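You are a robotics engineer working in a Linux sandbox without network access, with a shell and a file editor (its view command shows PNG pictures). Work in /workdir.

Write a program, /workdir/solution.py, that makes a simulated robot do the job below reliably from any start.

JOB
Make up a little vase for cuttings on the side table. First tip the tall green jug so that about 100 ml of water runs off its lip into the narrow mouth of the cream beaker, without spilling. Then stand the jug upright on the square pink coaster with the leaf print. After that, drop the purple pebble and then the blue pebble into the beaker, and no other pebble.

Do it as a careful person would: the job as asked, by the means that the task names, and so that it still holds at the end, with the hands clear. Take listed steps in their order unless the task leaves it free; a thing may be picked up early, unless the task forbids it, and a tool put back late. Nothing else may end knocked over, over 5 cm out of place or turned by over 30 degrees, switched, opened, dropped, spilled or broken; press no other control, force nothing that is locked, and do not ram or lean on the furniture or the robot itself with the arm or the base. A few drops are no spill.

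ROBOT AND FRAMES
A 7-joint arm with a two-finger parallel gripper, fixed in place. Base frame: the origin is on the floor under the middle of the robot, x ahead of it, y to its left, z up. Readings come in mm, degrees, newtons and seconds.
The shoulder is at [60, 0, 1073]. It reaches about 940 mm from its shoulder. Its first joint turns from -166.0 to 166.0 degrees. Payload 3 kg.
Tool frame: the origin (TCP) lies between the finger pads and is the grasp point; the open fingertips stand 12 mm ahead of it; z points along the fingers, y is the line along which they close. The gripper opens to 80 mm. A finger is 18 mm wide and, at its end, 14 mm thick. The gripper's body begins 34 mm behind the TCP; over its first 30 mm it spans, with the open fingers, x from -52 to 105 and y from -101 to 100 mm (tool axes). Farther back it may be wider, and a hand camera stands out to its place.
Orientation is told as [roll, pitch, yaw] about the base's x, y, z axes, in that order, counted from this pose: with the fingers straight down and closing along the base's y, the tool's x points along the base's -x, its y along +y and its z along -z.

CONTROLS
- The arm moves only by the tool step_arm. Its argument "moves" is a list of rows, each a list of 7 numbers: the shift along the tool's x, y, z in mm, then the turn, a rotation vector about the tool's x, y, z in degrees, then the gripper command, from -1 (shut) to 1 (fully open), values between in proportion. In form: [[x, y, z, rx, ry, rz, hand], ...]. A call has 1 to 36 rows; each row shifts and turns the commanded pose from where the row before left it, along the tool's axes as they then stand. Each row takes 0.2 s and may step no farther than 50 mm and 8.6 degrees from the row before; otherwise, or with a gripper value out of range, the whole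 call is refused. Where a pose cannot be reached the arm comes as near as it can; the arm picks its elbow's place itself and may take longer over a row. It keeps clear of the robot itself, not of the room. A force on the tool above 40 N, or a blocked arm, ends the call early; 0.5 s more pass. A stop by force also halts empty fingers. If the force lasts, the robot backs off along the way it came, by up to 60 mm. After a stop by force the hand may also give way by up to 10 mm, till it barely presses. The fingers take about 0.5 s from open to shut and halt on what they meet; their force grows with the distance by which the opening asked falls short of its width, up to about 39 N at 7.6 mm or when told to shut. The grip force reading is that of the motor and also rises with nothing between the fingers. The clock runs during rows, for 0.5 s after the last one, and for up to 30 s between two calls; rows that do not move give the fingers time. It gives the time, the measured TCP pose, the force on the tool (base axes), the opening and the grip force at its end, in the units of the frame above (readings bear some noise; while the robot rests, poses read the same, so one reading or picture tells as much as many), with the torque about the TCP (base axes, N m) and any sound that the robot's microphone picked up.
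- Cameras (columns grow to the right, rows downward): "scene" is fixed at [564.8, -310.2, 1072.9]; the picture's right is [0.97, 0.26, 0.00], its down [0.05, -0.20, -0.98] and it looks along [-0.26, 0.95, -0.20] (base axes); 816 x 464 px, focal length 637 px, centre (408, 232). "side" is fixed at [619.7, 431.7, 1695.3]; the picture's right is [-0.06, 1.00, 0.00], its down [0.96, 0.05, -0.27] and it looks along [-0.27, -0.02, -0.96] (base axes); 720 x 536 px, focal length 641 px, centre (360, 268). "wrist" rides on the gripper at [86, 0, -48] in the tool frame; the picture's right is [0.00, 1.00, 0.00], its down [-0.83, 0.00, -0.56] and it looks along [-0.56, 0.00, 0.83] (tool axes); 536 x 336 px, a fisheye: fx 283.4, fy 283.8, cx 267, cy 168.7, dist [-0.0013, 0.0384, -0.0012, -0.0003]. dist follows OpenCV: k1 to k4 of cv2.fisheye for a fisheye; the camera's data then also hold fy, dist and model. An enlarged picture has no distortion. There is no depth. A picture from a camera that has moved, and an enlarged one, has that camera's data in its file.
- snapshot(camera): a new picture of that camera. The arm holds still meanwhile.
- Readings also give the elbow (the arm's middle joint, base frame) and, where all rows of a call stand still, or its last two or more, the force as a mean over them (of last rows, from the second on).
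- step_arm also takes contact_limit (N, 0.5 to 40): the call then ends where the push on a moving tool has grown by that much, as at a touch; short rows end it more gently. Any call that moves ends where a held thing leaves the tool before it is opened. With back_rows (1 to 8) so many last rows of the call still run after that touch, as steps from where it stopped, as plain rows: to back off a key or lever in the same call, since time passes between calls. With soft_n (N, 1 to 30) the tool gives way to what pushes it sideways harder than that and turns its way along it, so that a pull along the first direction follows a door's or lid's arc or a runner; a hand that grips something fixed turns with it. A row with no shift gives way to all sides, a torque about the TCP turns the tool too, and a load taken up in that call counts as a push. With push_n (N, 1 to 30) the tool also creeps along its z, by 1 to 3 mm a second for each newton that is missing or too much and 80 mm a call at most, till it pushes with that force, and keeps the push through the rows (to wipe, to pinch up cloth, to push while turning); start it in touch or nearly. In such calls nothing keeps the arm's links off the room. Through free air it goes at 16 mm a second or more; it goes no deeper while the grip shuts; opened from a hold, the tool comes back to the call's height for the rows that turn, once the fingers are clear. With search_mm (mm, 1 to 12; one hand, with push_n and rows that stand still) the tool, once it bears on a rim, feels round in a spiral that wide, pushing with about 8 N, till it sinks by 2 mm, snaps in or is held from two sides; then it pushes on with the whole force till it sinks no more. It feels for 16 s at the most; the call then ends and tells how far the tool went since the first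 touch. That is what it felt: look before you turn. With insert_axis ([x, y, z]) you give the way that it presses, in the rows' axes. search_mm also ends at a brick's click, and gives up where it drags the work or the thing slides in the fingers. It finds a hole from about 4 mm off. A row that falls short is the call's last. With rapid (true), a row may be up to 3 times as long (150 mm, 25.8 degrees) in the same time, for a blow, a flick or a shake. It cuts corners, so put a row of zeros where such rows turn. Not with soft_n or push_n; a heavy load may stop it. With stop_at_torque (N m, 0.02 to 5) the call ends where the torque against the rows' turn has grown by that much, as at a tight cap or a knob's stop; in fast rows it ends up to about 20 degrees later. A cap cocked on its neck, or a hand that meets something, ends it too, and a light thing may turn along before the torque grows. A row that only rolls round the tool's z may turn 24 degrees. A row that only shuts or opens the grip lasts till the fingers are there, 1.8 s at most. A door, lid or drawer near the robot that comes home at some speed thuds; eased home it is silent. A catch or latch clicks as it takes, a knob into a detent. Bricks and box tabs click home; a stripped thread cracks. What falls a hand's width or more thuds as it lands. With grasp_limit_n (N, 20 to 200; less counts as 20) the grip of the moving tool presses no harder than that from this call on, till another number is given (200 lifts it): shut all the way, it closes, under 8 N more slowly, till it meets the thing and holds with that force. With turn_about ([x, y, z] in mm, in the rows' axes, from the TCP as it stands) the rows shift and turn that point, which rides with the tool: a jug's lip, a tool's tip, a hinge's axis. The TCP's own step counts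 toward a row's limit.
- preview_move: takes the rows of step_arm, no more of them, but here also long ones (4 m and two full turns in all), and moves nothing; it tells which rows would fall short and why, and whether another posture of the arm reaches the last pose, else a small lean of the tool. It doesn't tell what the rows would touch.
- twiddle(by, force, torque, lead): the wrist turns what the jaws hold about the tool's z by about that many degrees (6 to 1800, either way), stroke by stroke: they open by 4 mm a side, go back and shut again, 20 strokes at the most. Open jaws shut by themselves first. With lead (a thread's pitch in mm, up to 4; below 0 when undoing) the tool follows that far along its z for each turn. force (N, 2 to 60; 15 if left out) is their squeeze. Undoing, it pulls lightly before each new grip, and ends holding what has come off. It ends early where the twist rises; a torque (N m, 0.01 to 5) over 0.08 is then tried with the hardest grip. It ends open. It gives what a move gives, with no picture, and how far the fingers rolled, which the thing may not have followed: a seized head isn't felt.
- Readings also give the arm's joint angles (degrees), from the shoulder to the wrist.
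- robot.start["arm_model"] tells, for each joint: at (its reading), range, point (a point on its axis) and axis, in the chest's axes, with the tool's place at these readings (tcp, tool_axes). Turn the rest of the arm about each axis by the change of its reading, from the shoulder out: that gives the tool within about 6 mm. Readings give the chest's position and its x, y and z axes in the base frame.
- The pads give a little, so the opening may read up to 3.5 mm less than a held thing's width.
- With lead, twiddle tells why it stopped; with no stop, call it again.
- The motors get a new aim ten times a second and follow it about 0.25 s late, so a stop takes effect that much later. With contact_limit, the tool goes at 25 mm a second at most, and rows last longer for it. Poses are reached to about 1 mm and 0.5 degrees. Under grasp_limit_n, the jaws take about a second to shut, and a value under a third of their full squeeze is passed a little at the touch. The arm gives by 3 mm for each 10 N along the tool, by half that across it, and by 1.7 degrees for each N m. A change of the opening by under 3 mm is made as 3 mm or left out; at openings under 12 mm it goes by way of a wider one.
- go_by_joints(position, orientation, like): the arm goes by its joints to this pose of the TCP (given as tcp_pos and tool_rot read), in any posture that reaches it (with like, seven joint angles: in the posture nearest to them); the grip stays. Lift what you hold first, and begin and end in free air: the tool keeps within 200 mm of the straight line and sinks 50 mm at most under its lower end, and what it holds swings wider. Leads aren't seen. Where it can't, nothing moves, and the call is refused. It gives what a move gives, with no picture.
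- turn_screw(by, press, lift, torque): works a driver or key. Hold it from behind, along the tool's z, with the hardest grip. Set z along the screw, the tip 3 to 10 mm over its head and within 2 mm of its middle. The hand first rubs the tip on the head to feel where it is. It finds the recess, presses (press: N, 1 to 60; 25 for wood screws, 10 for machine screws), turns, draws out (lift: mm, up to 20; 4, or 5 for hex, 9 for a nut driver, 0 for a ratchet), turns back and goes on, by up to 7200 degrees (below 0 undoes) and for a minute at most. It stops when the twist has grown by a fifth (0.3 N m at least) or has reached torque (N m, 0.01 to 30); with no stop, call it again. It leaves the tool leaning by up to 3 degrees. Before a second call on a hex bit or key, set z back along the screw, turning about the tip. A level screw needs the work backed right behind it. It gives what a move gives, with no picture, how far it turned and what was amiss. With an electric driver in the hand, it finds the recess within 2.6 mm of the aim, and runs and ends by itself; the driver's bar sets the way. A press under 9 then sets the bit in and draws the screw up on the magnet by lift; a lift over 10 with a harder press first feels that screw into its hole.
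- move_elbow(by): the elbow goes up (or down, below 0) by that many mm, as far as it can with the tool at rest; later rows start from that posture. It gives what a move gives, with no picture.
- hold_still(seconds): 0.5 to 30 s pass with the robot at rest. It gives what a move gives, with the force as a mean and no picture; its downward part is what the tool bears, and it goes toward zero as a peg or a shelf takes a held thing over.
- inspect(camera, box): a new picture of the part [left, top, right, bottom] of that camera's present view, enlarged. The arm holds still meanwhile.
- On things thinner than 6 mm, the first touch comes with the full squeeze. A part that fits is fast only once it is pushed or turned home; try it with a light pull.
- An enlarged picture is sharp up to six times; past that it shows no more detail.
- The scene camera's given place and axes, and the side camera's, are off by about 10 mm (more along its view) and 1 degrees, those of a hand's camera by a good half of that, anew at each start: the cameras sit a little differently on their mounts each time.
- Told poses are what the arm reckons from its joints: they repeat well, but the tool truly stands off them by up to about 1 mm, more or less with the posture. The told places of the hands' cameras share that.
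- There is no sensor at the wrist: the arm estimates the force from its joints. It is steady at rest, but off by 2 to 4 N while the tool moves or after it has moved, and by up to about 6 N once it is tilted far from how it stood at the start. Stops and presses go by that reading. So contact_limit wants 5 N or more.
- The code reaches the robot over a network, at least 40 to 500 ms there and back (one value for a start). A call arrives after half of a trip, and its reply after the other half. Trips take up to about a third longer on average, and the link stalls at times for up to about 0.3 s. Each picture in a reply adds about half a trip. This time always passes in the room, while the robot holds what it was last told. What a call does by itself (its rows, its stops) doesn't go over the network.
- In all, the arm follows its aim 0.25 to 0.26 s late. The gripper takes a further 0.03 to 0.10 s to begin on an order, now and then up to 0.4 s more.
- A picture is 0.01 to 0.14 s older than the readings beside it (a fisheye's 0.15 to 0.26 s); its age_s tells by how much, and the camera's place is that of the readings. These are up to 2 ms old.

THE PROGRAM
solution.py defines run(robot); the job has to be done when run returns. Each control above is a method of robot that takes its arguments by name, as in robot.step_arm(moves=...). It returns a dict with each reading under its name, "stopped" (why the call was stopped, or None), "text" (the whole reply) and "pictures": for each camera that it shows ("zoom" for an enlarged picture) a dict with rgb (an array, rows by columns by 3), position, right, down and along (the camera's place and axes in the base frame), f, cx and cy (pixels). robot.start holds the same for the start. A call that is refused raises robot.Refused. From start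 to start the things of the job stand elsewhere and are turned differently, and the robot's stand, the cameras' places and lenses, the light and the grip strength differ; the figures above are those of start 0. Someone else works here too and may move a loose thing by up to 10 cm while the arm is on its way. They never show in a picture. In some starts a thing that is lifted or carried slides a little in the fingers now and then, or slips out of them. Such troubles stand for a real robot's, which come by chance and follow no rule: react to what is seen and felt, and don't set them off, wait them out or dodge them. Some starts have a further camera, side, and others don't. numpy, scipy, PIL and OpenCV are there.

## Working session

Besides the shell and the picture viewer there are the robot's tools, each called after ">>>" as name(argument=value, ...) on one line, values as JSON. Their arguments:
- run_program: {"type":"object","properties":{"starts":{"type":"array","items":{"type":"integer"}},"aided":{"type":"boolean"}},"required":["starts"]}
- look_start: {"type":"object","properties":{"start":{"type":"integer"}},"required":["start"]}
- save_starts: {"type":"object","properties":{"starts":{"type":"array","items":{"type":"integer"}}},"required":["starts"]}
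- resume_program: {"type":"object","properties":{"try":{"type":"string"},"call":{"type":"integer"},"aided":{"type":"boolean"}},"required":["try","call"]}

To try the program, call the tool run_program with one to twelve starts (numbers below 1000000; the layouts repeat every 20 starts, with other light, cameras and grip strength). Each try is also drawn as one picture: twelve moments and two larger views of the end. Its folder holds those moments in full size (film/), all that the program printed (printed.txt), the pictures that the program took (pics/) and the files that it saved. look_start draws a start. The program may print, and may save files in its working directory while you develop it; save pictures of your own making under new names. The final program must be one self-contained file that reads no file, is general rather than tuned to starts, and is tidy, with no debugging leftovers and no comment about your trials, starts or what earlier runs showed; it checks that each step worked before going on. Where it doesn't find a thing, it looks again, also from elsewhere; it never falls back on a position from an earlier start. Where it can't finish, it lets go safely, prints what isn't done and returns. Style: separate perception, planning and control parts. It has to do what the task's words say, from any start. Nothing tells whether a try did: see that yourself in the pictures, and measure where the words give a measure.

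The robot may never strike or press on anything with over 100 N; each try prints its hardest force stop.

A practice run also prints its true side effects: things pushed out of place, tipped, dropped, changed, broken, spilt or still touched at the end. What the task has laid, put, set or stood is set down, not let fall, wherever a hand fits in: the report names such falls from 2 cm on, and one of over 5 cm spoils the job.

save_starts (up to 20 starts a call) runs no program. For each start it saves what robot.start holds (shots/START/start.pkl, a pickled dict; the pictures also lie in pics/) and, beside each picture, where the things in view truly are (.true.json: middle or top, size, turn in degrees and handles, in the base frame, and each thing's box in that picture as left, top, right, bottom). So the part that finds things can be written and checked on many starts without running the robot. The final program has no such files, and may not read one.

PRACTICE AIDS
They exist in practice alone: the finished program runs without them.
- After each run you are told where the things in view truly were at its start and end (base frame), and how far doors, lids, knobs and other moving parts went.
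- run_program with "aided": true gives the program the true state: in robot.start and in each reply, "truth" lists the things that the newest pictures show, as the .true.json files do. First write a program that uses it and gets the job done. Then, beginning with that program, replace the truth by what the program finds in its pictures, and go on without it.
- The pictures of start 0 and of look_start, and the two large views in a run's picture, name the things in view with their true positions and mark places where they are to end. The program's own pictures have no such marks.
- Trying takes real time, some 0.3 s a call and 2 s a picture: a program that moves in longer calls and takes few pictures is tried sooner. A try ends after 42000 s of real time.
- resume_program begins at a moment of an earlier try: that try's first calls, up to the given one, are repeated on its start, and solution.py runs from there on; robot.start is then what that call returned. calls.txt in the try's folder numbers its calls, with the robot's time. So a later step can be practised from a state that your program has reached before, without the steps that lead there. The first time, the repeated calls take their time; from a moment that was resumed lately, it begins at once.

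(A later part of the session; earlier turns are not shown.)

```bash
cd /workdir && cat dev/parts/b_perception.py
```

```text
# ---------------------------------------------------------------------------------------------
# Perception
# ---------------------------------------------------------------------------------------------

MAP_STEP = 2.0
FLOOR_SHADE = 3.7  # how far the dark of the jug's floor reaches up its wall
WOOD_TINT = np.array([0.10, -0.11])  # redness and blueness of the table in white light


class View:
    """A picture, freed of its colour cast, and its camera; `camera` is the told pose until it is corrected."""

    def __init__(self, picture, tool=None, cast=(0.0, 0.0)):
        gains = np.exp([-cast[0], 0.0, -cast[1]])
        self.rgb = np.minimum(picture["rgb"] * gains, 255 * gains.min()).astype(np.float32)
        axes = Rotation.from_matrix(np.column_stack([picture[key] for key in ("right", "down", "along")]))
        self.camera = self.told = pose(axes.as_matrix(), np.array(picture["position"], dtype=float))
        self.tool = tool
        self.focal = np.array([picture["f"], picture.get("fy", picture["f"])])
        self.centre = np.array([picture["cx"], picture["cy"]])
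        self.fisheye = np.r_[picture["dist"][::-1], 1.0] if picture.get("model") == "fisheye" else None
        red, green, blue = np.moveaxis(self.rgb, -1, 0)
        self.light = (red + green + blue) / 3
        self.redness = np.log((red + 8) / (green + 8))
        self.blueness = np.log((blue + 8) / (green + 8))

    def pixels(self, local):
        """Columns and rows of points in the camera's frame."""
        if self.fisheye is None:
            return self.centre + self.focal * local[..., :2] / np.maximum(local[..., 2:], 1e-3)
        off_axis = np.linalg.norm(local[..., :2], axis=-1, keepdims=True) + 1e-9
        angle = np.arctan2(off_axis, local[..., 2:])
        return self.centre + self.focal * local[..., :2] / off_axis * angle * np.polyval(self.fisheye, angle ** 2)

    def project(self, points):
        return self.pixels(apply(inverse(self.camera), points))

    def read(self, image, pixels):
        """The image's values at these pixels; NaN outside it."""
        return map_coordinates(image.astype(np.float32), [pixels[..., 1], pixels[..., 0]], order=1, cval=np.nan)

    def at(self, image, points):
        return self.read(image, self.project(points))

    def box(self, point, radius):
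        """The part of the picture that shows a ball round a point."""
        half = radius * self.focal[0] / np.linalg.norm(point - place(self.camera))
        corners = np.clip(self.project(point) + [[-half], [half]], 0, self.light.shape[::-1])
        return [int(v) for v in corners.ravel()]


def level_grid(middle, reach, step=MAP_STEP):
    """Points on a level square round `middle`: a picture read at them is a map seen from above."""
    steps = np.arange(-reach, reach + step / 2, step)
    return middle + steps[:, None, None] * LEFT + steps[None, :, None] * AHEAD


def ring(radius, z, count):
    """Points of a level circle, and the directions along it."""
    angles = np.arange(count) * 360.0 / count
    return heading(angles) * radius + UP * z, heading(angles + 90)


def along_path(corners, step):
    """Points along a line of straight pieces, clear of its corners, and the directions along it."""
    points, directions = [], []
    for start, end in zip(corners, corners[1:]):
        count = max(1, int(np.linalg.norm(end - start) / step))
        points.append(start + np.outer((np.arange(count) + 0.5) / count, end - start))
        directions.append(np.tile(unit(end - start), (count, 1)))
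    return np.vstack(points), np.vstack(directions)


class Shape:
    """The looks of a thing, in its own frame.

    `mask(view)` is an image that is high on the thing, `tone(view)` one in which its edge is measured.
    `top()` gives points and outward directions of the level outline, `height` above the table, by which
    it is searched for at the turns `yaws`. `outline(eye)` gives the points of its outline as seen from
    an eye, the directions along it and those outward across it.
    """
    yaws, reaches = [0.0], (5, 3, 2)

    def plausible(self, view, thing):
        return True


class JugShape(Shape):
    name, height = "green jug", JUG_HEIGHT
    handle = np.insert(JUG_HANDLE, 1, 0.0, axis=1)

    def mask(self, view):
        return np.clip((0.02 - view.redness) / 0.1, 0, 1)

    def tone(self, view):
        return view.rgb[..., 1] - view.rgb[..., 0]

    def top(self):
        points, _ = ring(JUG_WALL[-1, 0], 0, 48)
        return points, unit(points)

    def covers(self, eye, points):
        """Whether the jug's body lies on the lines of sight through these points."""
        rays = unit(points - eye)
        on_ray = points[:, None] + rays[:, None] * np.r_[-250:-20:5, -20:20:0.5, 20:250:5][:, None]
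        wall = np.interp(on_ray[..., 2], JUG_WALL[:, 1], JUG_WALL[:, 0], left=-1, right=-1)
        return (np.hypot(on_ray[..., 0], on_ray[..., 1]) < wall).any(axis=1)

    def body_outline(self, eye):
        profile, slopes = along_path(np.insert(JUG_WALL, 1, 0.0, axis=1), 6)
        cosines = (profile[:, 0] + slopes[:, 0] / slopes[:, 2] * (eye[2] - profile[:, 2])) / (gap(eye, UP) + 1e-6)
        grazed = np.abs(cosines) < 0.98
        curves = [ring(radius, z, 72) for radius, z in JUG_WALL[[0, 1, 3]]]
        for side in (-1, 1):
            out = heading(bearing(eye) + side * np.degrees(np.arccos(cosines[grazed])))
            curves.append([out * part[grazed, :1] + UP * part[grazed, 2:] for part in (profile, slopes)])
        points, along = (np.tile(np.vstack(part), (2, 1)) for part in zip(*curves))
        along[len(points) // 2:] *= -1
        across = unit(np.cross(along, points - eye))
        keep = self.covers(eye, points - 1.5 * across) & ~self.covers(eye, points + 0.7 * across)
        return points[keep], along[keep], across[keep]

    def handle_outline(self, eye):
        tube, along = (np.tile(part, (2, 1)) for part in along_path(self.handle, 4))
        along[len(tube) // 2:] *= -1
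        across = unit(np.cross(along, tube - eye))
        beside = unit(tube + (HANDLE_RADIUS + 2) * across - eye)
        keep = np.linalg.norm(np.cross(beside[:, None], tube - eye), axis=-1).min(axis=1) > HANDLE_RADIUS + 1
        keep &= ~self.covers(eye, tube + (HANDLE_RADIUS + 4) * across) & ~self.covers(eye, tube)
        return (tube + HANDLE_RADIUS * across)[keep], along[keep], across[keep]

    def outline(self, eye):
        return tuple(np.vstack(parts) for parts in zip(self.body_outline(eye), self.handle_outline(eye)))

    def handle_seen(self, view, jug):
        """The jug, turned to where the picture shows its handle."""
        tube, mask = along_path(self.handle, 6)[0], cv2.blur(self.mask(view), (5, 5))

        def score(turned):
            hidden = self.covers(apply(inverse(turned), place(view.camera)), tube)
            return np.where(hidden, 0.3, np.nan_to_num(view.at(mask, apply(turned, tube)))).mean()

        return max((standing(place(jug), yaw) for yaw in range(0, 360, 3)), key=score)


class BeakerShape(Shape):
    """Known by the edge between its bright rim and its darker inside."""
    name, height, reaches = "cream beaker", BEAKER_HEIGHT, (4, 3, 2)

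    def mask(self, view):
        return np.log(view.light + 8) * 2.5

    def tone(self, view):
        return 0.4 * view.light

    def top(self):
        points, _ = ring(BEAKER_MOUTH, 0, 48)
        return points, -unit(points)

    def outline(self, eye):
        points, along = ring(BEAKER_MOUTH, BEAKER_HEIGHT, 60)
        return points, along, unit(np.cross(along, points - eye))

    def plausible(self, view, thing):
        rim = apply(thing, ring(BEAKER_MOUTH + 1.5, BEAKER_HEIGHT, 30)[0])
        return np.mean((np.abs(view.at(view.redness, rim) - 0.03) < 0.09) & (view.at(view.blueness, rim) < 0.02)) > 0.5


class CoasterShape(Shape):
    name, height, yaws = "pink coaster", COASTER_HEIGHT, np.arange(0.0, 90.0, 5.0)
    border = along_path(heading(np.arange(45.0, 406.0, 90.0)) * COASTER_SIDE / np.sqrt(2), 7)

    def mask(self, view):
        return np.clip(np.minimum(view.redness - 0.12, view.blueness - 0.02) / 0.06, 0, 1)

    def tone(self, view):
        return (view.rgb[..., 0] + view.rgb[..., 2]) / 2 - view.rgb[..., 1]

    def top(self):
        points, along = self.border
        return points, np.cross(along, UP)

    def outline(self, eye):
        points, along = self.border
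        points = points + UP * self.height
        return points, along, -unit(np.cross(along, points - eye))


class PebbleShape(Shape):
    """`hue` is the sign of the redness that comes with the pebble's blueness, or 0 for one without colour."""
    height, yaws, reaches = PEBBLE_SIZE[2] / 2, np.arange(0.0, 180.0, 15.0), (6, 4, 4)

    def __init__(self, colour, hue):
        self.name, self.hue = colour + " pebble", hue

    def vivid(self, view):
        return ((view.blueness > 0.16) & (view.redness < 0.9 * view.blueness) & (view.light > 60)).astype(np.float32)

    def mask(self, view):
        vivid = self.vivid(view)
        amount, red = (cv2.GaussianBlur(part.astype(np.float32), (0, 0), 7) for part in (vivid, vivid * view.redness))
        if self.hue == 0:
            return np.clip((view.blueness - view.redness + 0.17) / 0.08, 0, 1) * (amount < 0.01)
        return np.clip((view.blueness + 0.06) / 0.15, 0, 1) * (amount > 0.02) * (self.hue * (red - 0.01 * amount) > 0)

    def tone(self, view):
        return 150 * (view.blueness - 0.6 * view.redness * (self.hue <= 0))

    def top(self):
        points, _ = ring(1.0, 0, 32)
        return points * PEBBLE_SIZE / 2, unit(points / PEBBLE_SIZE)

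    def outline(self, eye):
        half, middle = PEBBLE_SIZE / 2, UP * self.height
        axes = axes_from((eye - middle) / half, AHEAD)
        points, along = (part @ axes.T * half for part in ring(1.0, 0, 32))
        return points + middle, unit(along), -unit(np.cross(along, points + middle - eye))

    def plausible(self, view, thing):
        """It has its colour, and there is wood round it."""
        coloured = np.nan_to_num(view.at(self.vivid(view), level_grid(place(thing) + UP * self.height, 10))).mean()
        around = apply(thing, ring(27, 0, 60)[0])
        tints = np.column_stack([view.at(view.redness, around), view.at(view.blueness, around)])
        light = view.at(view.light, around)
        wood = (np.abs(tints - WOOD_TINT) < 0.1).all(axis=1) & (np.abs(light - np.roll(light, 1)) < 0.06 * light)
        return wood.mean() > 0.4 and (self.hue == 0 or coloured > 0.15)


JUG, BEAKER, COASTER = JugShape(), BeakerShape(), CoasterShape()
PEBBLES = PURPLE, BLUE, GREY = PebbleShape("purple", 1), PebbleShape("blue", -1), PebbleShape("grey", 0)


def search(view, shape, middle, reach):
    """The pose of a standing shape within `reach` of `middle` whose top fits best, and a score up to 1."""
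    margin = 36
    grid = level_grid(middle + UP * shape.height, reach + margin * MAP_STEP)
    flat = cv2.GaussianBlur(view.at(shape.mask(view), grid), (5, 5), 0.9)
    slopes = np.nan_to_num(np.array(np.gradient(flat))[::-1])
    slopes /= np.hypot(np.linalg.norm(slopes, axis=0), 0.08)
    size, best, best_score = len(grid) - 2 * margin, None, -1.0
    for yaw in shape.yaws:
        points, across = (part @ spin(UP * yaw).T for part in shape.top())
        score = np.zeros((size, size))
        for (column, row), (x, y) in zip(np.rint(points[:, :2] / MAP_STEP).astype(int) + margin, across[:, :2]):
            part = slopes[:, row:row + size, column:column + size]
            score -= (x * part[0] + y * part[1]) / len(points)
        if score.max() > best_score:
            row, column = np.unravel_index(score.argmax(), score.shape)
            best, best_score = standing(grid[row + margin, column + margin] - UP * shape.height, yaw), score.max()
    return best, best_score


def trace(view, shape, seen, reach):
    """Looks for edges within `reach` pixels of a shape's outline; `seen` is its pose in the camera's frame.

    Gives the outline's points that have an edge, for each the plane through the camera in which that
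    edge lies (scaled so that distances from it come in pixels), and how many points were in view.
    """
    points, along, across = shape.outline(place(inverse(seen)))
    rays, along, across = unit(apply(seen, points)), along @ seen[:3, :3].T, across @ seen[:3, :3].T
    steps = np.arange(-reach - 2, reach + 2.1, 0.5)
    pixels = view.pixels(rays[:, None] + across[:, None] * steps[:, None] / view.focal[0])
    tones, masks = (view.read(image, pixels) for image in (shape.tone(view), shape.mask(view)))
    in_view = np.isfinite(tones).all(axis=1)
    fall = -2 * gaussian_filter1d(np.nan_to_num(tones), 1.5, axis=1, order=1)
    fitting = np.clip(-20 * gaussian_filter1d(np.nan_to_num(masks), 2.5, axis=1, order=1), 0, 1)
    index = 3 + (np.clip(fall, 0, 12) * fitting * np.exp(-0.5 * (steps / (reach + 1)) ** 2))[:, 3:-3].argmax(axis=1)
    rows = np.arange(len(points))
    for _ in range(2):
        index = index - 1 + fall[rows[:, None], index[:, None] + [-1, 0, 1]].argmax(axis=1)
    before, peak, after = (fall[rows, index + step] for step in (-1, 0, 1))
    found = in_view & (peak > 2.0) & (peak >= np.maximum(before, after)) & (fitting[rows, index] > 0.3)
    offset = steps[index] + 0.25 * (after - before) / np.maximum(2 * peak - before - after, 1e-6)
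    planes = unit(np.cross(along, rays + across * offset[:, None] / view.focal[0])) * view.focal[0]
    return points[found], planes[found], int(in_view.sum())


def fit(pairs, model, spreads, reaches, first=None):
    """Fits outlines to edges. `pairs` are (view, shape); `model(x)` gives each shape's pose in its camera's frame.

    The unknowns x are expected within `spreads` of zero. The edges are looked for once for each of
    `reaches`, the first time at the poses `first` if they are given. Gives x and, for each pair, the
    share of its outline that lies on an edge.
    """
    x, spreads = np.zeros(len(spreads)), np.array(spreads, dtype=float)

    def misses(values):
        return [(unit(apply(seen, points)) * planes).sum(axis=1)
                for seen, (points, planes, _) in zip(model(values), traces)]

    for reach in reaches:
        traces = [trace(view, shape, seen, reach) for (view, shape), seen in zip(pairs, first or model(x))]
        first, miss = None, np.hstack(misses(x))
        slopes = np.column_stack([np.hstack(misses(x + step)) - miss for step in 0.01 * np.eye(len(x))]) / 0.01
        change = np.zeros(len(x))
        for scale in reach * np.array([4, 1, 0.5, 0.25, 0.25]):
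            weighted = slopes.T / (1 + ((miss + slopes @ change) / scale) ** 2)
            change = -np.linalg.solve(weighted @ slopes + np.diag(spreads ** -2), weighted @ miss + x / spreads ** 2)
        x = x + change
    hits = [(np.abs(miss) < reaches[-1] / 1.4).sum() for miss in misses(x)]
    return x, [hit / max(count, 25) for hit, (_, _, count) in zip(hits, traces)]


def moved(thing, x, y, z, turn):
    return standing(place(thing) + [x, y, z], yaw_of(thing) + turn)


def refine(view, shape, thing, rise=0.01, reaches=None):
    """The pose of a standing thing near `thing` that fits the picture, and the share of its outline seen there."""
    x, (share,) = fit([(view, shape)], lambda x: [inverse(view.camera) @ moved(thing, *x)], [10, 10, rise, 5],
                      reaches or shape.reaches)
    return moved(thing, *x), share


def locate(view, shape, near, reach, rises=(0.0,)):
    """A standing thing's pose within `reach` of the point `near`, or None; `rises` are heights to try."""
    thing, score = max((search(view, shape, near + UP * rise, reach) for rise in rises), key=lambda found: found[1])
    if score < 0.35:
        return None
    if shape is JUG:
        thing = JUG.handle_seen(view, thing)
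    thing, share = refine(view, shape, thing, rise=20.0 if len(rises) > 1 else 0.01)
    return thing if share > 0.6 and shape.plausible(view, thing) else None


def spot_jug(view):
    """Roughly where the jug stands, by the size of the largest smooth green patch in a view from the side."""
    smooth = cv2.GaussianBlur(view.light, (0, 0), 1.0)
    grain = cv2.blur(np.abs(cv2.Laplacian(smooth, cv2.CV_32F)) / (smooth + 20), (7, 7))
    redness, blueness = (cv2.blur(tint, (3, 3)) for tint in (view.redness, view.blueness))
    for leeway in (0.4, 0.1):
        grey = (np.abs(redness) < 2 * leeway) & (np.abs(redness + blueness) < leeway) & (np.abs(view.light - 165) < 70)
        redness, blueness = (tint - np.median(tint[grey]) for tint in (redness, blueness))
    green = (redness < -0.08) & (blueness < -0.02) & (blueness > -0.3)
    count, labels, stats, _ = cv2.connectedComponentsWithStats(
        cv2.erode((green & (grain < 0.012)).astype(np.uint8), np.ones((11, 11))))
    if count < 2 or stats[1:, cv2.CC_STAT_AREA].max() < 400:
        return None
    seed = (labels == 1 + stats[1:, cv2.CC_STAT_AREA].argmax()).astype(np.uint8)
    rows, columns = np.nonzero(cv2.dilate(seed, np.ones((25, 25))) & green)
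    ray = np.r_[(np.array([columns.mean(), rows.mean()]) - view.centre) / view.focal, 1.0]
    depth = view.focal[0] * np.sqrt(JUG_SIDE_AREA * np.linalg.norm(ray) / len(rows))
    return apply(view.camera, ray * depth) - UP * 0.47 * JUG_HEIGHT


def finger_cast(view, opening):
    """How much redder and bluer than in white light the hand's own grey fingers look."""
    points = apply(view.tool, np.array([[9, side * (opening / 2 + out), z] for side in (-1, 1)
                                        for out in range(8, 14) for z in range(-28, 4)]))
    sound = view.at(view.rgb.max(axis=-1), points) < 245
    return np.array([np.median(view.at(tint, points)[sound]) if sound.any() else 0.0
                     for tint in (view.redness, view.blueness)])


def table_cast(view, middle):
    """How much redder and bluer than in white light the table looks round a point on it."""
    grid = level_grid(middle, 140)
    tints = np.stack([view.at(view.redness, grid), view.at(view.blueness, grid)], axis=-1).reshape(-1, 2) - WOOD_TINT
    wood = (np.abs(tints) < 0.12).all(axis=1)
    return np.median(tints[wood], axis=0) if wood.mean() > 0.1 else np.zeros(2)


class Mount:
    """How the hand's camera truly sits, compared with what the robot tells.

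    `shift` and `turn` are in the tool's axes; `offset` lies between the told places of camera and tool.
    """

    def __init__(self, shift=np.zeros(3), turn=np.zeros(3), offset=np.zeros(3)):
        self.shift, self.turn, self.offset = shift, turn, offset

    def camera(self, view):
        axes = view.tool[:3, :3]
        return pose(spin(axes @ self.turn) @ view.told[:3, :3], place(view.told) - self.offset + axes @ self.shift)


def calibrate(sightings):
    """Fits the camera's mount, the table's height and the things' poses to sightings (view, shape, pose, key).

    Sightings with the same key show a thing at the same place. Gives the mount, the poses by key, and
    the share of each sighting's outline that agrees.
    """
    views = {sighting[0] for sighting in sightings}
    terms = np.vstack([np.hstack([np.eye(3), view.tool[:3, :3]]) for view in views] + [0.3 * np.eye(6)[:3]])
    apart = np.hstack([place(view.told) - place(view.tool) for view in views] + [np.zeros(3)])
    offset = np.linalg.lstsq(terms, apart, rcond=None)[0][:3]
    guesses = {key: thing for _, _, thing, key in reversed(sightings)}
    table = np.median([place(thing)[2] for _, _, thing, _ in sightings])

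    def unpack(x):
        things = {key: moved(thing, dx, dy, table + x[6] - place(thing)[2], turn)
                  for (key, thing), (dx, dy, turn) in zip(guesses.items(), x[7:].reshape(-1, 3))}
        return Mount(x[:3], x[3:6], offset), things

    def model(x):
        mount, things = unpack(x)
        return [inverse(mount.camera(view)) @ things[key] for view, _, _, key in sightings]

    first = [inverse(view.camera) @ moved(thing, 0, 0, 0, 90 * round((yaw_of(guesses[key]) - yaw_of(thing)) / 90))
             for view, _, thing, key in sightings]
    spreads = [8] * 3 + [1] * 3 + [30] + [20, 20, 5] * len(guesses)
    x, shares = fit([sighting[:2] for sighting in sightings], model, spreads, (3, 4, 2, 2), first)
    return (*unpack(x), shares)


def held_jug(view, held):
    """The jug's pose in the tool's frame, near the pose `held`, and the share of its outline seen there.

    The jug turns about the pinch and slides between the pads, but cannot move across them.
    """
    def slipped(x):
        return pose(spin(x[:3]), x[3:]) @ held

    tool = inverse(view.camera) @ view.tool
    x, (share,) = fit([(view, JUG)], lambda x: [tool @ slipped(x)], [2, 2, 2, 4, 0.15, 4], (24, 14, 8, 4, 2, 2, 2))
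    return slipped(x), share


def wall_edge(view, vessel, inside, image, levels):
    """The height among `levels` at which an image falls most on a vessel's inner wall, and by how much.

    `inside` is the wall's profile. The edge is measured on the far side, where the eye sees it best.
    """
    eye = apply(inverse(vessel), place(view.camera))
    around = heading(bearing(-eye) + np.arange(-40.0, 40.0, 0.5))
    wall = around[:, None] * np.interp(levels, inside[:, 1], inside[:, 0])[:, None] + UP * levels[:, None]
    tones = view.at(image, apply(vessel, wall))
    for radius, z in inside[-2:]:
        crossing = wall + (eye - wall) * (z - wall[..., 2:]) / (eye[2] - wall[..., 2:])
        tones[(np.hypot(crossing[..., 0], crossing[..., 1]) > radius - 1) & (wall[..., 2] < z)] = np.nan
    step = levels[1] - levels[0]
    strips = tones.reshape(-1, 10, len(levels)).mean(axis=1)
    fall = np.nan_to_num(-gaussian_filter1d(strips, 0.6 / step, axis=1, order=1, mode="nearest") * 1.5 / step)
    overall = gaussian_filter1d(fall.mean(axis=0), 0.6 / step)
    close = fall * (np.abs(levels - levels[overall.argmax()]) < 3)
    clear = close.max(axis=1) >= 0.5 * np.median(close.max(axis=1))
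    return trim_mean(levels[close.argmax(axis=1)][clear], 0.2), close.max(axis=1).mean()


def jug_fill(view, jug):
    """The water in the standing jug in ml, from the strip of wet wall above its dark floor, or None."""
    floor, contrast = wall_edge(view, jug, JUG_INSIDE, -np.log(view.light), np.arange(-12.0, 20.0, 0.1))
    surface, wetness = wall_edge(view, jug, JUG_INSIDE, view.blueness, np.arange(floor + 6, floor + 50, 0.1))
    level = JUG_INSIDE[0, 1] + surface - floor + FLOOR_SHADE
    return volume(JUG_INSIDE, level) if min(contrast, 4 * wetness) > 0.03 else None


def beaker_fill(view, beaker):
    """The water in the beaker in ml, from an enlarged view into it, or None."""
    beaker, share = refine(view, BEAKER, beaker, reaches=(14, 8, 5))
    if share < 0.5:
        return None
    surface, wetness = wall_edge(view, beaker, BEAKER_INSIDE, view.blueness - view.redness, np.arange(10.0, 78.0, 0.1))
    return volume(BEAKER_INSIDE, surface) if wetness > 0.04 else 0.0


def beaker_from_above(view, near):
    """The beaker's place, close to `near`, by the outer edge of its bright rim in a view straight down into it."""
    grid, out = level_grid(np.zeros(3), 48, 0.25), np.linalg.norm(level_grid(np.zeros(3), 41, 0.25), axis=-1)
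    light = view.at(view.light, near + UP * BEAKER_HEIGHT + grid)
    rim, table = (band / band.sum() for band in (abs(out - 35.5) < 1.5, abs(out - 38.5) < 1.5))
    score = cv2.filter2D(np.log(np.nan_to_num(light, nan=np.nanmedian(light)) + 8), -1, rim - table)
    return near + grid.reshape(-1, 3)[(score * (np.linalg.norm(grid, axis=-1) < 7)).argmax()]


def sunk_pebbles(view, near):
    """Up to two pebbles under the beaker's water, by their colour and their glinting edges in an enlarged view.

    Gives for each its offset from the beaker's middle, its width as seen from above and its yaw.
    """
    beaker, grid = beaker_from_above(view, near), level_grid(np.zeros(3), 45, 0.5)
    out = np.linalg.norm(grid, axis=-1)
    light, tint = (np.nan_to_num(view.at(cv2.GaussianBlur(image, (0, 0), 1.0), beaker + UP * 14 + grid))
                   for image in (np.log(view.light + 8), view.redness + view.blueness))
    glint = cv2.GaussianBlur(np.clip((light - cv2.medianBlur(light, 5)) / 0.03, 0, 1) * (out < 33), (0, 0), 1.2)
    free, pebbles = out < 22, []

    def match(width, yaw):
        sizes = oval_size(level_grid(np.zeros(3), 24, 0.5), width, yaw)
        edge, core, halo = (part / part.sum() for part in (abs(sizes - 1) < 0.04, sizes < 0.9, abs(sizes - 1.2) < 0.1))
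        score = (cv2.filter2D(glint, -1, edge - halo) + cv2.filter2D(tint, -1, core - halo)) * free
        return score.max(), width, yaw, grid.reshape(-1, 3)[score.argmax()]

    for least in (0.17, 0.21):
        score, width, yaw, offset = max((match(width, yaw) for width in (27, 24, 20) for yaw in range(0, 180, 10)),
                                        key=lambda found: found[0])
        if score < least:
            break
        pebbles.append((offset, width, yaw))
        sizes = oval_size(grid - offset, width, yaw)
        glint, free = glint * (sizes > 1.15), free & (sizes > 0.8)
    return pebbles
```

```bash
cd /workdir && cat dev/parts/d_control.py; sed -n 1,270p dev/parts/e_job.py
```

```text
# ---------------------------------------------------------------------------------------------
# Control
# ---------------------------------------------------------------------------------------------

MAX_ROWS, FULL_OPENING = 36, 80.0


class Arm:
    """Moves the tool through poses and keeps the latest readings."""

    def __init__(self, robot):
        self.robot = robot
        self.readings = robot.start
        self.command = 1.0

    @property
    def tool(self):
        axes = Rotation.from_euler("xyz", self.readings["tool_rot"], degrees=True).as_matrix() @ TOOL_DOWN
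        return pose(axes, np.array(self.readings["tcp_pos"], dtype=float))

    @property
    def opening(self):
        return self.readings["opening"]

    def call(self, control, **arguments):
        try:
            return getattr(self.robot, control)(**arguments)
        except self.robot.Refused as refusal:
            raise FellShort(f"the robot refused a call: {refusal}") from refusal

    def drive(self, control, **arguments):
        self.readings = self.call(control, **arguments)
        if self.readings["stopped"]:
            raise Trouble(self.readings["stopped"].split(";")[0])

    def row(self, start, end):
        step = inverse(start) @ end
        return [float(v) for v in (*place(step), *spin_vector(step[:3, :3]), self.command)]

    def leg(self, start, end, speed, turn_rate, pivot, ramp):
        """The poses, one to a row, that carry the tool's point `pivot` in a straight line.

        With a `ramp`, it gathers and loses speed over that many rows and fits into one call.
        """
        turn = np.linalg.norm(spin_vector(start[:3, :3].T @ end[:3, :3]))
        length = np.linalg.norm(apply(end, pivot) - apply(start, pivot))
        swing = np.radians(turn) * np.linalg.norm(pivot)
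        seconds = max(length / speed, turn / turn_rate, (length + swing) / 240)
        count = max(1, int(np.ceil(seconds / ROW_SECONDS - 1e-6)))
        rows = np.arange(min(count + ramp, MAX_ROWS) if ramp else count)
        paces = 0.5 + np.minimum(np.minimum(rows, rows[::-1]), ramp)
        return [between(start, end, part, pivot) for part in np.cumsum(paces) / paces.sum()]

    def follow(self, poses, **options):
        """Runs through poses, one to a row."""
        poses = [self.tool, *poses]
        rows = [self.row(start, end) for start, end in zip(poses, poses[1:])]
        for first in range(0, len(rows), MAX_ROWS):
            self.drive("step_arm", moves=rows[first:first + MAX_ROWS], **options)

    def move(self, *targets, speed=200.0, turn_rate=40.0, pivot=np.zeros(3), ramp=0, exact=False, **options):
        """Goes through the targets and checks that it arrived; with `exact` it trims what is left."""
        poses = [self.tool]
        for target in targets:
            poses += self.leg(poses[-1], target, speed, turn_rate, pivot, ramp)
        self.follow(poses[1:], **options)
        if self.miss(targets[-1]) > (1.2 if exact else 5.0):
            self.follow(self.leg(self.tool, targets[-1], speed / 2, turn_rate / 2, pivot, ramp), **options)
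        if self.miss(targets[-1]) > 10.0:
            raise FellShort("the arm fell short of its aim")

    def miss(self, target):
        step = inverse(self.tool) @ target
        return max(np.linalg.norm(place(step)), 2 * np.linalg.norm(spin_vector(step[:3, :3])))

    def swing(self, target, joints):
        """Goes by the joints, for large turns of the hand in free air."""
        angles = Rotation.from_matrix(target[:3, :3] @ TOOL_DOWN.T).as_euler("xyz", degrees=True)
        self.drive("go_by_joints", position=place(target).tolist(), orientation=angles.tolist(), like=joints.tolist())

    def set_opening(self, opening):
        """Sets the opening that the fingers take during the next move."""
        self.command = 2 * opening / FULL_OPENING - 1

    def grip(self, opening, rows=4, **options):
        self.set_opening(opening)
        self.follow([self.tool] * rows, **options)

    def rest(self, seconds):
        self.drive("hold_still", seconds=seconds)


class Eyes:
    """Takes pictures, and corrects those of the hand's camera by what is known of its mount and colours."""

    def __init__(self, arm):
        self.arm = arm
        self.mount = Mount()
        self.cast = finger_cast(View(arm.readings["pictures"]["wrist"], arm.tool), arm.opening)

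    def corrected(self, picture):
        view = View(picture, self.arm.tool, self.cast)
        view.camera = self.mount.camera(view)
        return view

    def look(self):
        self.arm.rest(0.5)
        return self.corrected(self.arm.call("snapshot", camera="wrist")["pictures"]["wrist"])

    def zoom(self, view, point, radius):
        return self.corrected(self.arm.call("inspect", camera="wrist", box=view.box(point, radius))["pictures"]["zoom"])

    def scene(self):
        return View(self.arm.call("snapshot", camera="scene")["pictures"]["scene"])


# ---------------------------------------------------------------------------------------------
# The job
# ---------------------------------------------------------------------------------------------

FIRST_PORTION_ML, ENOUGH_ML, TOO_MUCH_ML, LOST_ML, FULL_JUG_ML = 72.0, 90.0, 120.0, 12.0, 380.0
TRAVEL_HEIGHT = 290.0


class Job:
    def __init__(self, robot):
        self.arm, self.planner = Arm(robot), Planner(robot.start)
        self.eyes = Eyes(self.arm)
        self.things, self.sightings = {}, []
        self.table = self.table_middle = self.flow = None
        self.held = None  # the jug's pose in the tool's frame while it is held
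        self.pinch = self.pinch_opening = None  # where on the jug the fingers closed, and how far
        self.regrips_left = 3
        self.poured = 0.0  # the ml that were gauged in the beaker
        self.dropped, self.sunk = 0, []  # how many pebbles have gone into the beaker, and those seen there
        self.sideways = False  # whether the arm is in its posture for the handle

    # Getting about and looking

    def posts(self, *left_out):
        """The obstacles on the table."""
        return [post for shape, thing in self.things.items() if shape not in left_out
                for post in posts_round(shape, thing)]

    def raised(self, tool, extra=0.0):
        return shifted(tool, UP * max(0.0, self.table + TRAVEL_HEIGHT + extra - place(tool)[2]))

    def travel(self, tool, sideways=False):
        """Brings the empty hand to a pose by way of the free air above the things, changing posture if need be."""
        arm, end = self.arm, self.raised(tool)
        if not (sideways or self.sideways):
            with suppress(FellShort):
                arm.move(self.raised(arm.tool), *self.planner.route(arm.tool, end), tool)
                return
        self.change_posture(end, sideways)
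        arm.move(end, tool)

    def change_posture(self, tool, sideways):
        """Swings the arm by its joints, high above the things, into its posture for a pose."""
        for extra, reach in ((90, 560), (130, 500), (70, 530), (160, 450)):
            spot = np.r_[self.planner.within_reach(place(tool), reach)[:2], self.table]
            end = self.raised(tool if sideways else hand_down(spot, yaw_of(tool)), extra)
            with suppress(FellShort):
                self.arm.move(self.raised(self.arm.tool, extra))
            with suppress(FellShort):
                self.arm.swing(end, self.planner.posture(end, sideways)[0])
                self.sideways = sideways
                return
        raise FellShort("the arm found no way into another posture")

    def look_down(self, spot, height, twist=None, **options):
        if twist is None:
            twist = 0.0 if self.sideways else self.planner.twist(self.arm.tool)
        self.travel(self.planner.viewpoint(np.r_[spot[:2], self.table], height, twist, **options))
        return self.eyes.look()

    def middle(self):
        return np.mean([place(thing) for thing in self.things.values()], axis=0)

    def find(self, shape, height=380.0, rises=(0.0,)):
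        """Looks for a thing where it was last seen, then over the whole table from several sides."""
        near = np.r_[(place(self.things[shape]) if shape in self.things else self.middle())[:2], self.table]
        for spot, eye, twist, reach in ((near, height, None, 150), (near, 470, 110, 250), (self.middle(), 520, 0, 360),
                                        (self.middle(), 520, -120, 360)):
            view = self.look_down(spot, eye, twist)
            thing = locate(view, shape, np.r_[spot[:2], self.table], reach, rises)
            if thing is not None:
                self.things[shape] = thing
                if gap(place(thing), spot) < 50 and eye == height or shape is not JUG:
                    return view
                view = self.look_down(place(thing), height)
                thing = locate(view, shape, place(thing), 40, rises)
                if thing is not None:
                    self.things[shape] = thing
                    return view
        raise Trouble(f"the {shape.name} is not to be seen")

    def update(self, view, shapes, reach=130):
        """Notes where these things are now, as far as the view shows them."""
        for shape in shapes:
            near, within = (place(self.things[shape]), reach) if shape in self.things else (self.middle(), 320)
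            thing = locate(view, shape, np.r_[near[:2], self.table], within)
            if thing is not None:
                self.things[shape] = thing

    # Survey

    def anchor(self):
        """Roughly where the jug stands, from the scene camera or else from a look round."""
        for picture in (View(self.arm.readings["pictures"]["scene"]), None):
            spot = spot_jug(picture or self.eyes.scene())
            if spot is not None and gap(spot, self.planner.shoulder) < 1000:
                return spot
        first = self.planner.outward(place(self.arm.tool))
        for turn in range(0, -161, -32):
            at = self.planner.shoulder + heading(first + turn) * 380 + UP * 150
            self.arm.move(*self.planner.route(self.arm.tool, hand_down(at, first + turn + 180)))
            spot = spot_jug(self.eyes.look())
            if spot is not None:
                return spot
        raise Trouble("the green jug is not to be seen")

    def sight(self, view):
        """Adds what a view shows of the jug, the beaker and the coaster to the sightings."""
        for shape in (JUG, BEAKER, COASTER):
            if shape in self.things:
                thing = locate(view, shape, place(self.things[shape]), 40, (-24, -12, 0, 12, 24))
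            else:
                thing = locate(view, shape, place(self.things[JUG]), 380)
            if thing is not None:
                self.things.setdefault(shape, thing)
                self.sightings.append((view, shape, thing, shape))

    def recalibrate(self):
        """Fits the camera's mount to all sightings; gives the poses by key and whether the sightings agree."""
        self.eyes.mount, things, shares = calibrate(self.sightings)
        self.table = place(things[JUG])[2]
        for thing in self.things.values():
            thing[2, 3] = self.table
        return things, np.mean(shares) > 0.7 and np.min(shares) > 0.3

    def survey(self):
        """Finds the things and the table's height, calibrates the hand's camera and gauges the jug's water."""
        spot = self.anchor()
        self.table = spot[2]
        self.planner.bound([spot], 200)
        self.arm.move(self.raised(self.arm.tool, 190))
        self.things[JUG] = standing(spot, 0)
        for _ in range(3):
            view = self.find(JUG, 540, range(-90, 91, 10))
            self.things = {JUG: refine(view, JUG, self.things[JUG], rise=20.0)[0]}
            self.table, self.sightings = place(self.things[JUG])[2], []
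            self.eyes.cast = self.eyes.cast + table_cast(view, place(self.things[JUG]))
            self.sight(view)
            if COASTER in self.things:
                self.planner.bound([place(self.things[COASTER])], 60)
            overviews = []
            for twist, slant in ((-120, 0), (-45, 220), (25, 0), (110, 0)):
                overviews.append(self.look_down(self.middle(), 460, twist, slant=slant))
                self.sight(overviews[-1])
            self.sight(self.look_down(place(self.things[JUG]), 390))
            things, agreed = self.recalibrate()
            if agreed and len(things) == 3:
                break
        else:
            raise Trouble("the jug, the beaker and the coaster are not all to be seen")
        self.things = things
        self.planner.bound([place(thing) for thing in things.values()], 60)
        for view in overviews:
            view.camera = self.eyes.mount.camera(view)
            self.update(view, [shape for shape in PEBBLES if shape not in self.things])
        self.table_middle = self.middle()
        self.flow = Flow(self.gauge_jug())

    def gauge_jug(self):
        """The ml in the jug; a high guess, which makes the first portions small, if they cannot be seen."""
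        jug, twist = self.things[JUG], self.planner.twist(self.arm.tool)
        for turn in (twist, twist - 80, twist - 160):
            view = self.look_down(place(jug), 390, turn, slant=90, backs=(0,))
            far_wall = place(jug) + unit((place(jug) - place(view.camera)) * [1, 1, 0]) * 50 + UP * 15
            ml = jug_fill(self.eyes.zoom(view, far_wall, 55), jug)
            if ml is not None:
                return ml
        return FULL_JUG_ML

    # The jug

    def jug_in_place(self, sightings=None):
        """Checks in a new picture that the standing jug is where it was, less strictly along the line of sight."""
        view, jug = self.eyes.look(), self.things[JUG]
        seen, share = refine(view, JUG, jug, rise=2.0, reaches=(10, 6, 3, 3))
        shift, sight = place(seen) - place(jug), unit(place(jug) + UP * JUG_HEIGHT * 0.7 - place(view.camera))
        if share < 0.4 or np.linalg.norm(shift - 0.55 * sight * (shift @ sight)) > 8:
            raise Trouble("the jug is not where it was")
        if sightings is not None:
            sightings.append((view, seen))

    def turn_jug(self, turn):
        """Spreads the fingers in the jug's mouth and turns it where it stands."""
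        arm, foot = self.arm, place(self.things[JUG])
        first = self.planner.outward(foot) + EASY_YAW - turn / 2
        arm.set_opening(MOUTH_OPENING)
        try:
            self.travel(hand_down(foot + UP * (JUG_HEIGHT + 50), first))
            self.jug_in_place()
            arm.move(hand_down(foot + UP * (JUG_HEIGHT + 18), first), speed=80)
            self.jug_in_place()
            arm.move(hand_down(foot + UP * (JUG_HEIGHT - 8), first), speed=60)
            arm.grip(FULL_OPENING, 5)
            if not 58 < arm.opening < 76:
                raise Trouble("the fingers missed the jug's mouth")
            arm.move(*(hand_down(place(arm.tool), first + turn * part) for part in (0.5, 1.0)), turn_rate=35)
        finally:
            arm.grip(MOUTH_OPENING)
            arm.move(self.raised(arm.tool), speed=120)

    def grip_handle(self, view):
        """Closes in on the handle step by step, and pinches it; `view` shows the jug from above."""
        arm, seen = self.arm, [(view, self.things[JUG])]
        grip = self.things[JUG] @ handle_grip()
        arm.set_opening(HANDLE_OPENING)
        self.travel(shifted(backed(grip, 75), UP * 15), sideways=True)
        self.jug_in_place(seen)
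        for back in (48, 24):
            arm.move(backed(grip, back), speed=70)
            self.jug_in_place(seen)
        if abs(place(self.things[JUG])[2] - self.table) < 2.5:
            key = len(self.sightings)
            self.sightings += [(view, JUG, jug, key) for view, jug in seen]
            self.things[JUG] = self.recalibrate()[0][key]
        arm.move(self.things[JUG] @ handle_grip(), speed=50, exact=True)
        self.jug_in_place()
        self.held = inverse(arm.tool) @ self.things[JUG]
        arm.grip(0, 6)
        self.check_hold()
        self.pinch, self.pinch_opening = place(inverse(self.held)), arm.opening

    def check_hold(self):
        """Checks that the jug is in the hand and notes how it sits there; gives the view."""
        view = self.eyes.look()
        held, share = held_jug(view, self.held)
        if not 8 < self.arm.opening < 19 or share < 0.4:
            raise Trouble("the jug is not safely in the hand")
        self.held = held
        return view

    def slide(self):
        """How far the fingers have slid, since they closed, along the handle's arm and off it toward their tips."""
        shift = place(inverse(self.held)) - self.pinch
        return shift @ HANDLE_ARM, shift @ LEFT

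    def hold_is_poor(self):
        """Whether the handle has slid so far, or prises the fingers so far apart, that it should be taken anew."""
        along, off = self.slide()
        sound = along < 5.0 and -5.0 < off < 2.2 and self.arm.opening < self.pinch_opening + 1.8
        return self.regrips_left > 0 and not sound

    def carry(self, *jugs, speed=60.0, turn_rate=13.0, pivot=TOE):
        """Brings the held jug gently through these poses."""
        for jug in jugs:
            self.arm.move(jug @ inverse(self.held), speed=speed, turn_rate=turn_rate,
                          pivot=apply(self.held, pivot), ramp=3)

    def let_go(self):
        self.arm.grip(HANDLE_OPENING)
        self.held, tool = None, self.arm.tool
        self.arm.move(backed(tool, 30), shifted(backed(tool, 75), UP * 15), speed=80)

    def take_jug(self, rises=(0.0,)):
        """Turns the jug's handle within reach if need be, takes it and lifts the jug."""
        for _ in range(6):
            view = self.find(JUG, 400, rises)
            self.update(view, (BEAKER,))
            turn = self.planner.jug_turn(self.things[JUG], self.things[BEAKER], self.posts(JUG))
            try:
                if turn:
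                    self.turn_jug(turn)
                    continue
                self.grip_handle(view)
                on_toe, *lifted = map(self.planner.clear_of_wall, lift_off(self.things[JUG]))
                self.carry(on_toe)
                self.check_hold()
            except Trouble as trouble:
                print(f"Trouble with the jug: {trouble}.")
                if self.held is not None and self.arm.opening > 8:
                    self.carry(self.things[JUG])
```

```bash
cd /workdir && sed -n 270,545p dev/parts/e_job.py
```

```text
                    self.carry(self.things[JUG])
                if self.sideways:
                    self.let_go()
                continue
            self.carry(*lifted)
            self.check_hold()
            return
        raise Trouble("the jug could not be taken")

    def carry_tilt(self):
        return min(74.0, self.flow.onset() - 7)

    def peek(self, shape, ahead, aside, toward=None):
        """Looks past the carried jug for a thing, from farther off if it is not there; gives the view."""
        spot, tilt = place(self.things[shape]), self.carry_tilt()
        if toward is None:
            toward = self.planner.peek_bearing(spot, self.held, ahead, aside, tilt)
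        for forward, right in ((0, 0), (-70, 90), (-70, -40), (-150, 60), (0, 160)):
            jug = self.planner.clear_of_wall(peeking(spot, toward, ahead + forward, aside + right, tilt))
            if self.planner.room(jug @ inverse(self.held), self.table, [], jug=jug) < -5:
                continue
            self.carry(jug)
            view = self.check_hold()
            thing = locate(view, shape, spot, 150)
            if thing is not None:
                self.things[shape] = thing
                return view
        raise Trouble(f"the {shape.name} is not to be seen")

    def gauge_beaker(self):
        """Looks into the beaker past the jug; gives the ml in it and the bearing for pouring."""
        for _ in range(4):
            before = self.things[BEAKER]
            toward = self.planner.pour_bearing(before, self.held)
            view = self.peek(BEAKER, 45, 120, toward)
            beaker = self.things[BEAKER]
            if gap(place(beaker), place(before)) < 15:
                ml = beaker_fill(self.eyes.zoom(view, place(beaker) + UP * 70, 62), beaker)
                if ml is not None:
                    return ml, toward
        raise Trouble("the water in the beaker is not to be seen")

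    def pour_portion(self, wanted, toward):
        """Tips the jug once over the beaker; gives the tilts that it went through, or None if the hold is poor."""
        beaker, first = self.things[BEAKER], self.flow.onset() - 2.5
        roll = np.clip(2.5 + 1.5 * self.slide()[1], -2, 7)
        ready = pouring(beaker, toward, self.carry_tilt(), roll)
        above = shifted(ready, UP * 60)
        self.carry(above, pivot=LIP)
        self.check_hold()
        if self.hold_is_poor():
            return None
        try:
            for jug, speed, turn_rate in ((ready, 60, 13), (pouring(beaker, toward, first, roll), 30, 7)):
                self.carry(jug, speed=speed, turn_rate=turn_rate, pivot=LIP)
                self.check_hold()
                if self.hold_is_poor():
                    return None
            tilts = self.flow.portion(first, wanted)
            self.arm.follow([pouring(beaker, toward, tilt, roll) @ inverse(self.held) for tilt in tilts])
            self.check_hold()
            return np.r_[first, tilts] + tilt_of(self.arm.tool @ self.held) - tilts[-1]
        finally:
            self.carry(above, pivot=LIP)

    def regrip(self):
        """Stands the jug where it came from and takes its handle anew."""
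        print("The jug has slid in the fingers; taking it anew.")
        self.regrips_left -= 1
        self.put_jug(place(self.things[JUG]))
        self.take_jug()

    def pour(self):
        """Pours in portions, and measures the beaker's water after each."""
        ml, toward = self.gauge_beaker()
        for _ in range(9):
            if ml >= ENOUGH_ML:
                break
            wanted = (FIRST_PORTION_ML if ml < 10 else TARGET_ML) - ml
            tilts = None if self.hold_is_poor() else self.pour_portion(wanted, toward)
            if tilts is None:
                self.regrip()
            before, (ml, toward) = ml, self.gauge_beaker()
            if tilts is not None:
                self.flow.learn(tilts, ml - before)
        if ml < ENOUGH_ML:
            raise Trouble(f"only {ml:.0f} ml have run into the beaker")
        self.poured = ml
        print(f"The beaker holds about {ml:.0f} ml" + (", which is more than was asked." if ml > TOO_MUCH_ML else "."))

    def put_jug(self, spot):
        """Stands the carried jug on a spot, or near it if it swings in the fingers, and lets go of it."""
        wanted_later = [place(self.things[shape]) for shape in (PURPLE, BLUE, BEAKER) if shape in self.things]
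        handle, _ = self.planner.best_handle(spot, self.posts(JUG), range(150, 245, 15), 190, wanted_later)
        poses = [self.planner.clear_of_wall(jug) for jug in set_down(spot, handle)]
        self.carry(poses[0])
        self.check_hold()
        try:
            self.carry(*poses[1:4])
            self.check_hold()
            self.carry(*poses[4:], speed=30, turn_rate=8)
        except Trouble:
            self.touch_down()
        self.things[JUG] = standing(spot, handle)
        self.let_go()

    def touch_down(self):
        """Lowers the hand until the jug bears on what is below it."""
        height = place(self.arm.tool)[2] - self.table
        with suppress(Trouble):
            self.arm.move(shifted(self.arm.tool, UP * (120 - height)), contact_limit=8)

    def stand_jug(self):
        """Stands the jug on the coaster, and checks that it is upright and covers it."""
        for _ in range(3):
            if self.held is None:
                self.take_jug(rises=(0.0, COASTER_HEIGHT))
            self.peek(COASTER, -60, 200)
            coaster = place(self.things[COASTER])
            self.planner.bound([place(self.things[shape]) for shape in (JUG, BEAKER, COASTER)], 60)
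            self.put_jug(coaster + UP * COASTER_HEIGHT)
            view = self.look_down(coaster, 520, 110, backs=(170, 230, 290))
            jug, share = refine(view, JUG, self.things[JUG], reaches=(10, 6, 3))
            uncovered = np.nansum(view.at(COASTER.mask(view), level_grid(coaster, 180)) > 0.9) * MAP_STEP ** 2
            if share > 0.5 and gap(place(jug), coaster) < 15 and uncovered < 800:
                self.things[JUG] = jug
                return
            self.update(view, (COASTER,))
        raise Trouble("the jug does not stand on the coaster")

    # The pebbles

    def take_pebble(self, shape):
        """Picks a pebble up; gives the tool's pose at which it took it."""
        arm = self.arm
        arm.set_opening(PEBBLE_OPENING)
        view = self.find(shape)
        self.update(view, [other for other in self.things if other not in (shape, JUG, COASTER)])
        pebble = self.things[shape]
        grip = self.planner.pebble_grip(pebble, self.posts(shape))
        self.travel(backed(grip, 90))
        try:
            shift = self.pebble_in_place(shape, self.eyes.look()) - place(pebble)
            self.things[shape], grip = shifted(pebble, shift), shifted(grip, shift)
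            arm.move(backed(grip, 30), speed=90)
            self.pebble_in_place(shape, self.eyes.look())
            arm.move(grip, speed=25, exact=True, contact_limit=15)
            arm.grip(0, 5)
            self.check_pebble(shape)
            arm.move(*self.planner.draw_in(grip, self.table_middle, self.posts(shape)), speed=60)
        finally:
            arm.move(backed(arm.tool, 45), speed=90)
        self.check_pebble(shape)
        return grip

    def pebble_in_place(self, shape, view):
        """Checks that a pebble lies where it was; gives its place."""
        seen, share = refine(view, shape, self.things[shape], reaches=(10, 6, 4))
        if share < 0.4 or gap(place(seen), place(self.things[shape])) > 7:
            raise Trouble(f"the {shape.name} is not where it was")
        return place(seen)

    def check_pebble(self, shape):
        if not 15 < self.arm.opening < 40:
            raise Trouble(f"the {shape.name} is not in the hand")

    def release_pebble(self, shape, grip):
        """Carries the pebble over the beaker's mouth and lets it fall."""
        arm, posts = self.arm, self.posts(shape, BEAKER)
        for _ in range(4):
            beaker = self.things[BEAKER]
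            drop = self.planner.pebble_drop(place(beaker), self.sunk, grip, self.things[shape], posts)
            arm.move(*self.planner.crossing(arm.tool, shifted(drop, UP * 38), self.table, posts), speed=120)
            self.update(self.eyes.look(), (BEAKER,))
            if gap(place(self.things[BEAKER]), place(beaker)) > 12:
                continue
            arm.move(shifted(drop, place(self.things[BEAKER]) - place(beaker)), speed=60, exact=True)
            _, score = search(self.eyes.look(), BEAKER, place(self.things[BEAKER]), 2)
            self.check_pebble(shape)
            if score > 0.3:
                arm.grip(arm.opening + 10)
                return
        raise Trouble("the hand is not over the beaker")

    def put_pebble_back(self, shape):
        """Lays a pebble that is still in the hand where it came from."""
        arm, posts = self.arm, self.posts(shape)
        arm.rest(0.5)
        if arm.command < -0.9 and arm.opening > 15:
            grip = self.planner.pebble_grip(self.things[shape], posts)
            with suppress(Trouble):
                arm.move(*self.planner.crossing(arm.tool, backed(grip, 45), self.table, posts), speed=90)
                arm.move(backed(grip, 3), contact_limit=10)
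            arm.grip(PEBBLE_OPENING)
            arm.move(backed(arm.tool, 45))

    def pebble_went_in(self, shape, released):
        """Whether a pebble shows in the beaker, or at least was released over it and lies nowhere round it."""
        for twist in (None, -100, 100):
            view = self.look_down(place(self.things[BEAKER]), 420, twist)
            self.update(view, (BEAKER,))
            beaker = place(self.things[BEAKER])
            self.sunk = sunk_pebbles(self.eyes.zoom(view, beaker + UP * 70, 50), beaker)
            shows = len(self.sunk) > self.dropped
            stray = None if shows and released else locate(view, shape, beaker, 300)
            if stray is not None and gap(place(stray), beaker) > BEAKER_RADIUS:
                self.things[shape] = stray
                return False
            if shows:
                return True
        return released

    def drop_pebble(self, shape):
        """Drops a pebble into the beaker; takes it anew if it was moved, slipped or fell beside it."""
        for _ in range(7):
            grip, released = None, False
            try:
                grip = self.take_pebble(shape)
                self.release_pebble(shape, grip)
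                released = True
            except Trouble as trouble:
                print(f"Trouble with the {shape.name}: {trouble}.")
                self.put_pebble_back(shape)
            if grip is not None and self.pebble_went_in(shape, released):
                del self.things[shape]
                self.dropped += 1
                return
        raise Trouble(f"the {shape.name} could not be brought into the beaker")

    def check_water(self):
        """Checks that the water is still in the beaker now that the pebbles lie in it."""
        for twist in (None, -100, 100):
            view = self.look_down(place(self.things[BEAKER]), 390, twist, slant=160)
            self.update(view, (BEAKER,))
            beaker = self.things[BEAKER]
            ml = beaker_fill(self.eyes.zoom(view, place(beaker) + UP * 70, 62), beaker)
            if ml is not None and ml - self.dropped * PEBBLE_ML > self.poured - LOST_ML:
                return
        raise Trouble("the beaker shows less water than was poured into it")

    def withdraw(self):
        """Sets the jug down if it is still held, and takes the hand clear of the things."""
        if self.held is not None:
            try:
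                self.check_hold()
                self.put_jug(place(self.things[JUG]))
            except Trouble:
                self.touch_down()
                self.let_go()
        if self.table is not None:
            self.arm.move(self.raised(self.arm.tool))


def run(robot):
    job = Job(robot)
    steps = [("find the things", job.survey),
             ("take the jug", job.take_jug),
             ("pour about 100 ml into the beaker", job.pour),
             ("stand the jug on the coaster", job.stand_jug),
             ("drop the purple pebble into the beaker", lambda: job.drop_pebble(PURPLE)),
             ("drop the blue pebble into the beaker", lambda: job.drop_pebble(BLUE)),
             ("keep the water in the beaker", job.check_water)]
    try:
        while steps:
            steps[0][1]()
            steps.pop(0)
        print("The job is done.")
    except (Trouble, ValueError) as trouble:
        print(f"Stopped: {trouble}. Not done: {'; '.join(name for name, _ in steps)}.")
    try:
        job.withdraw()
    except Trouble as trouble:
        print(f"The hand could not withdraw: {trouble}.")
```

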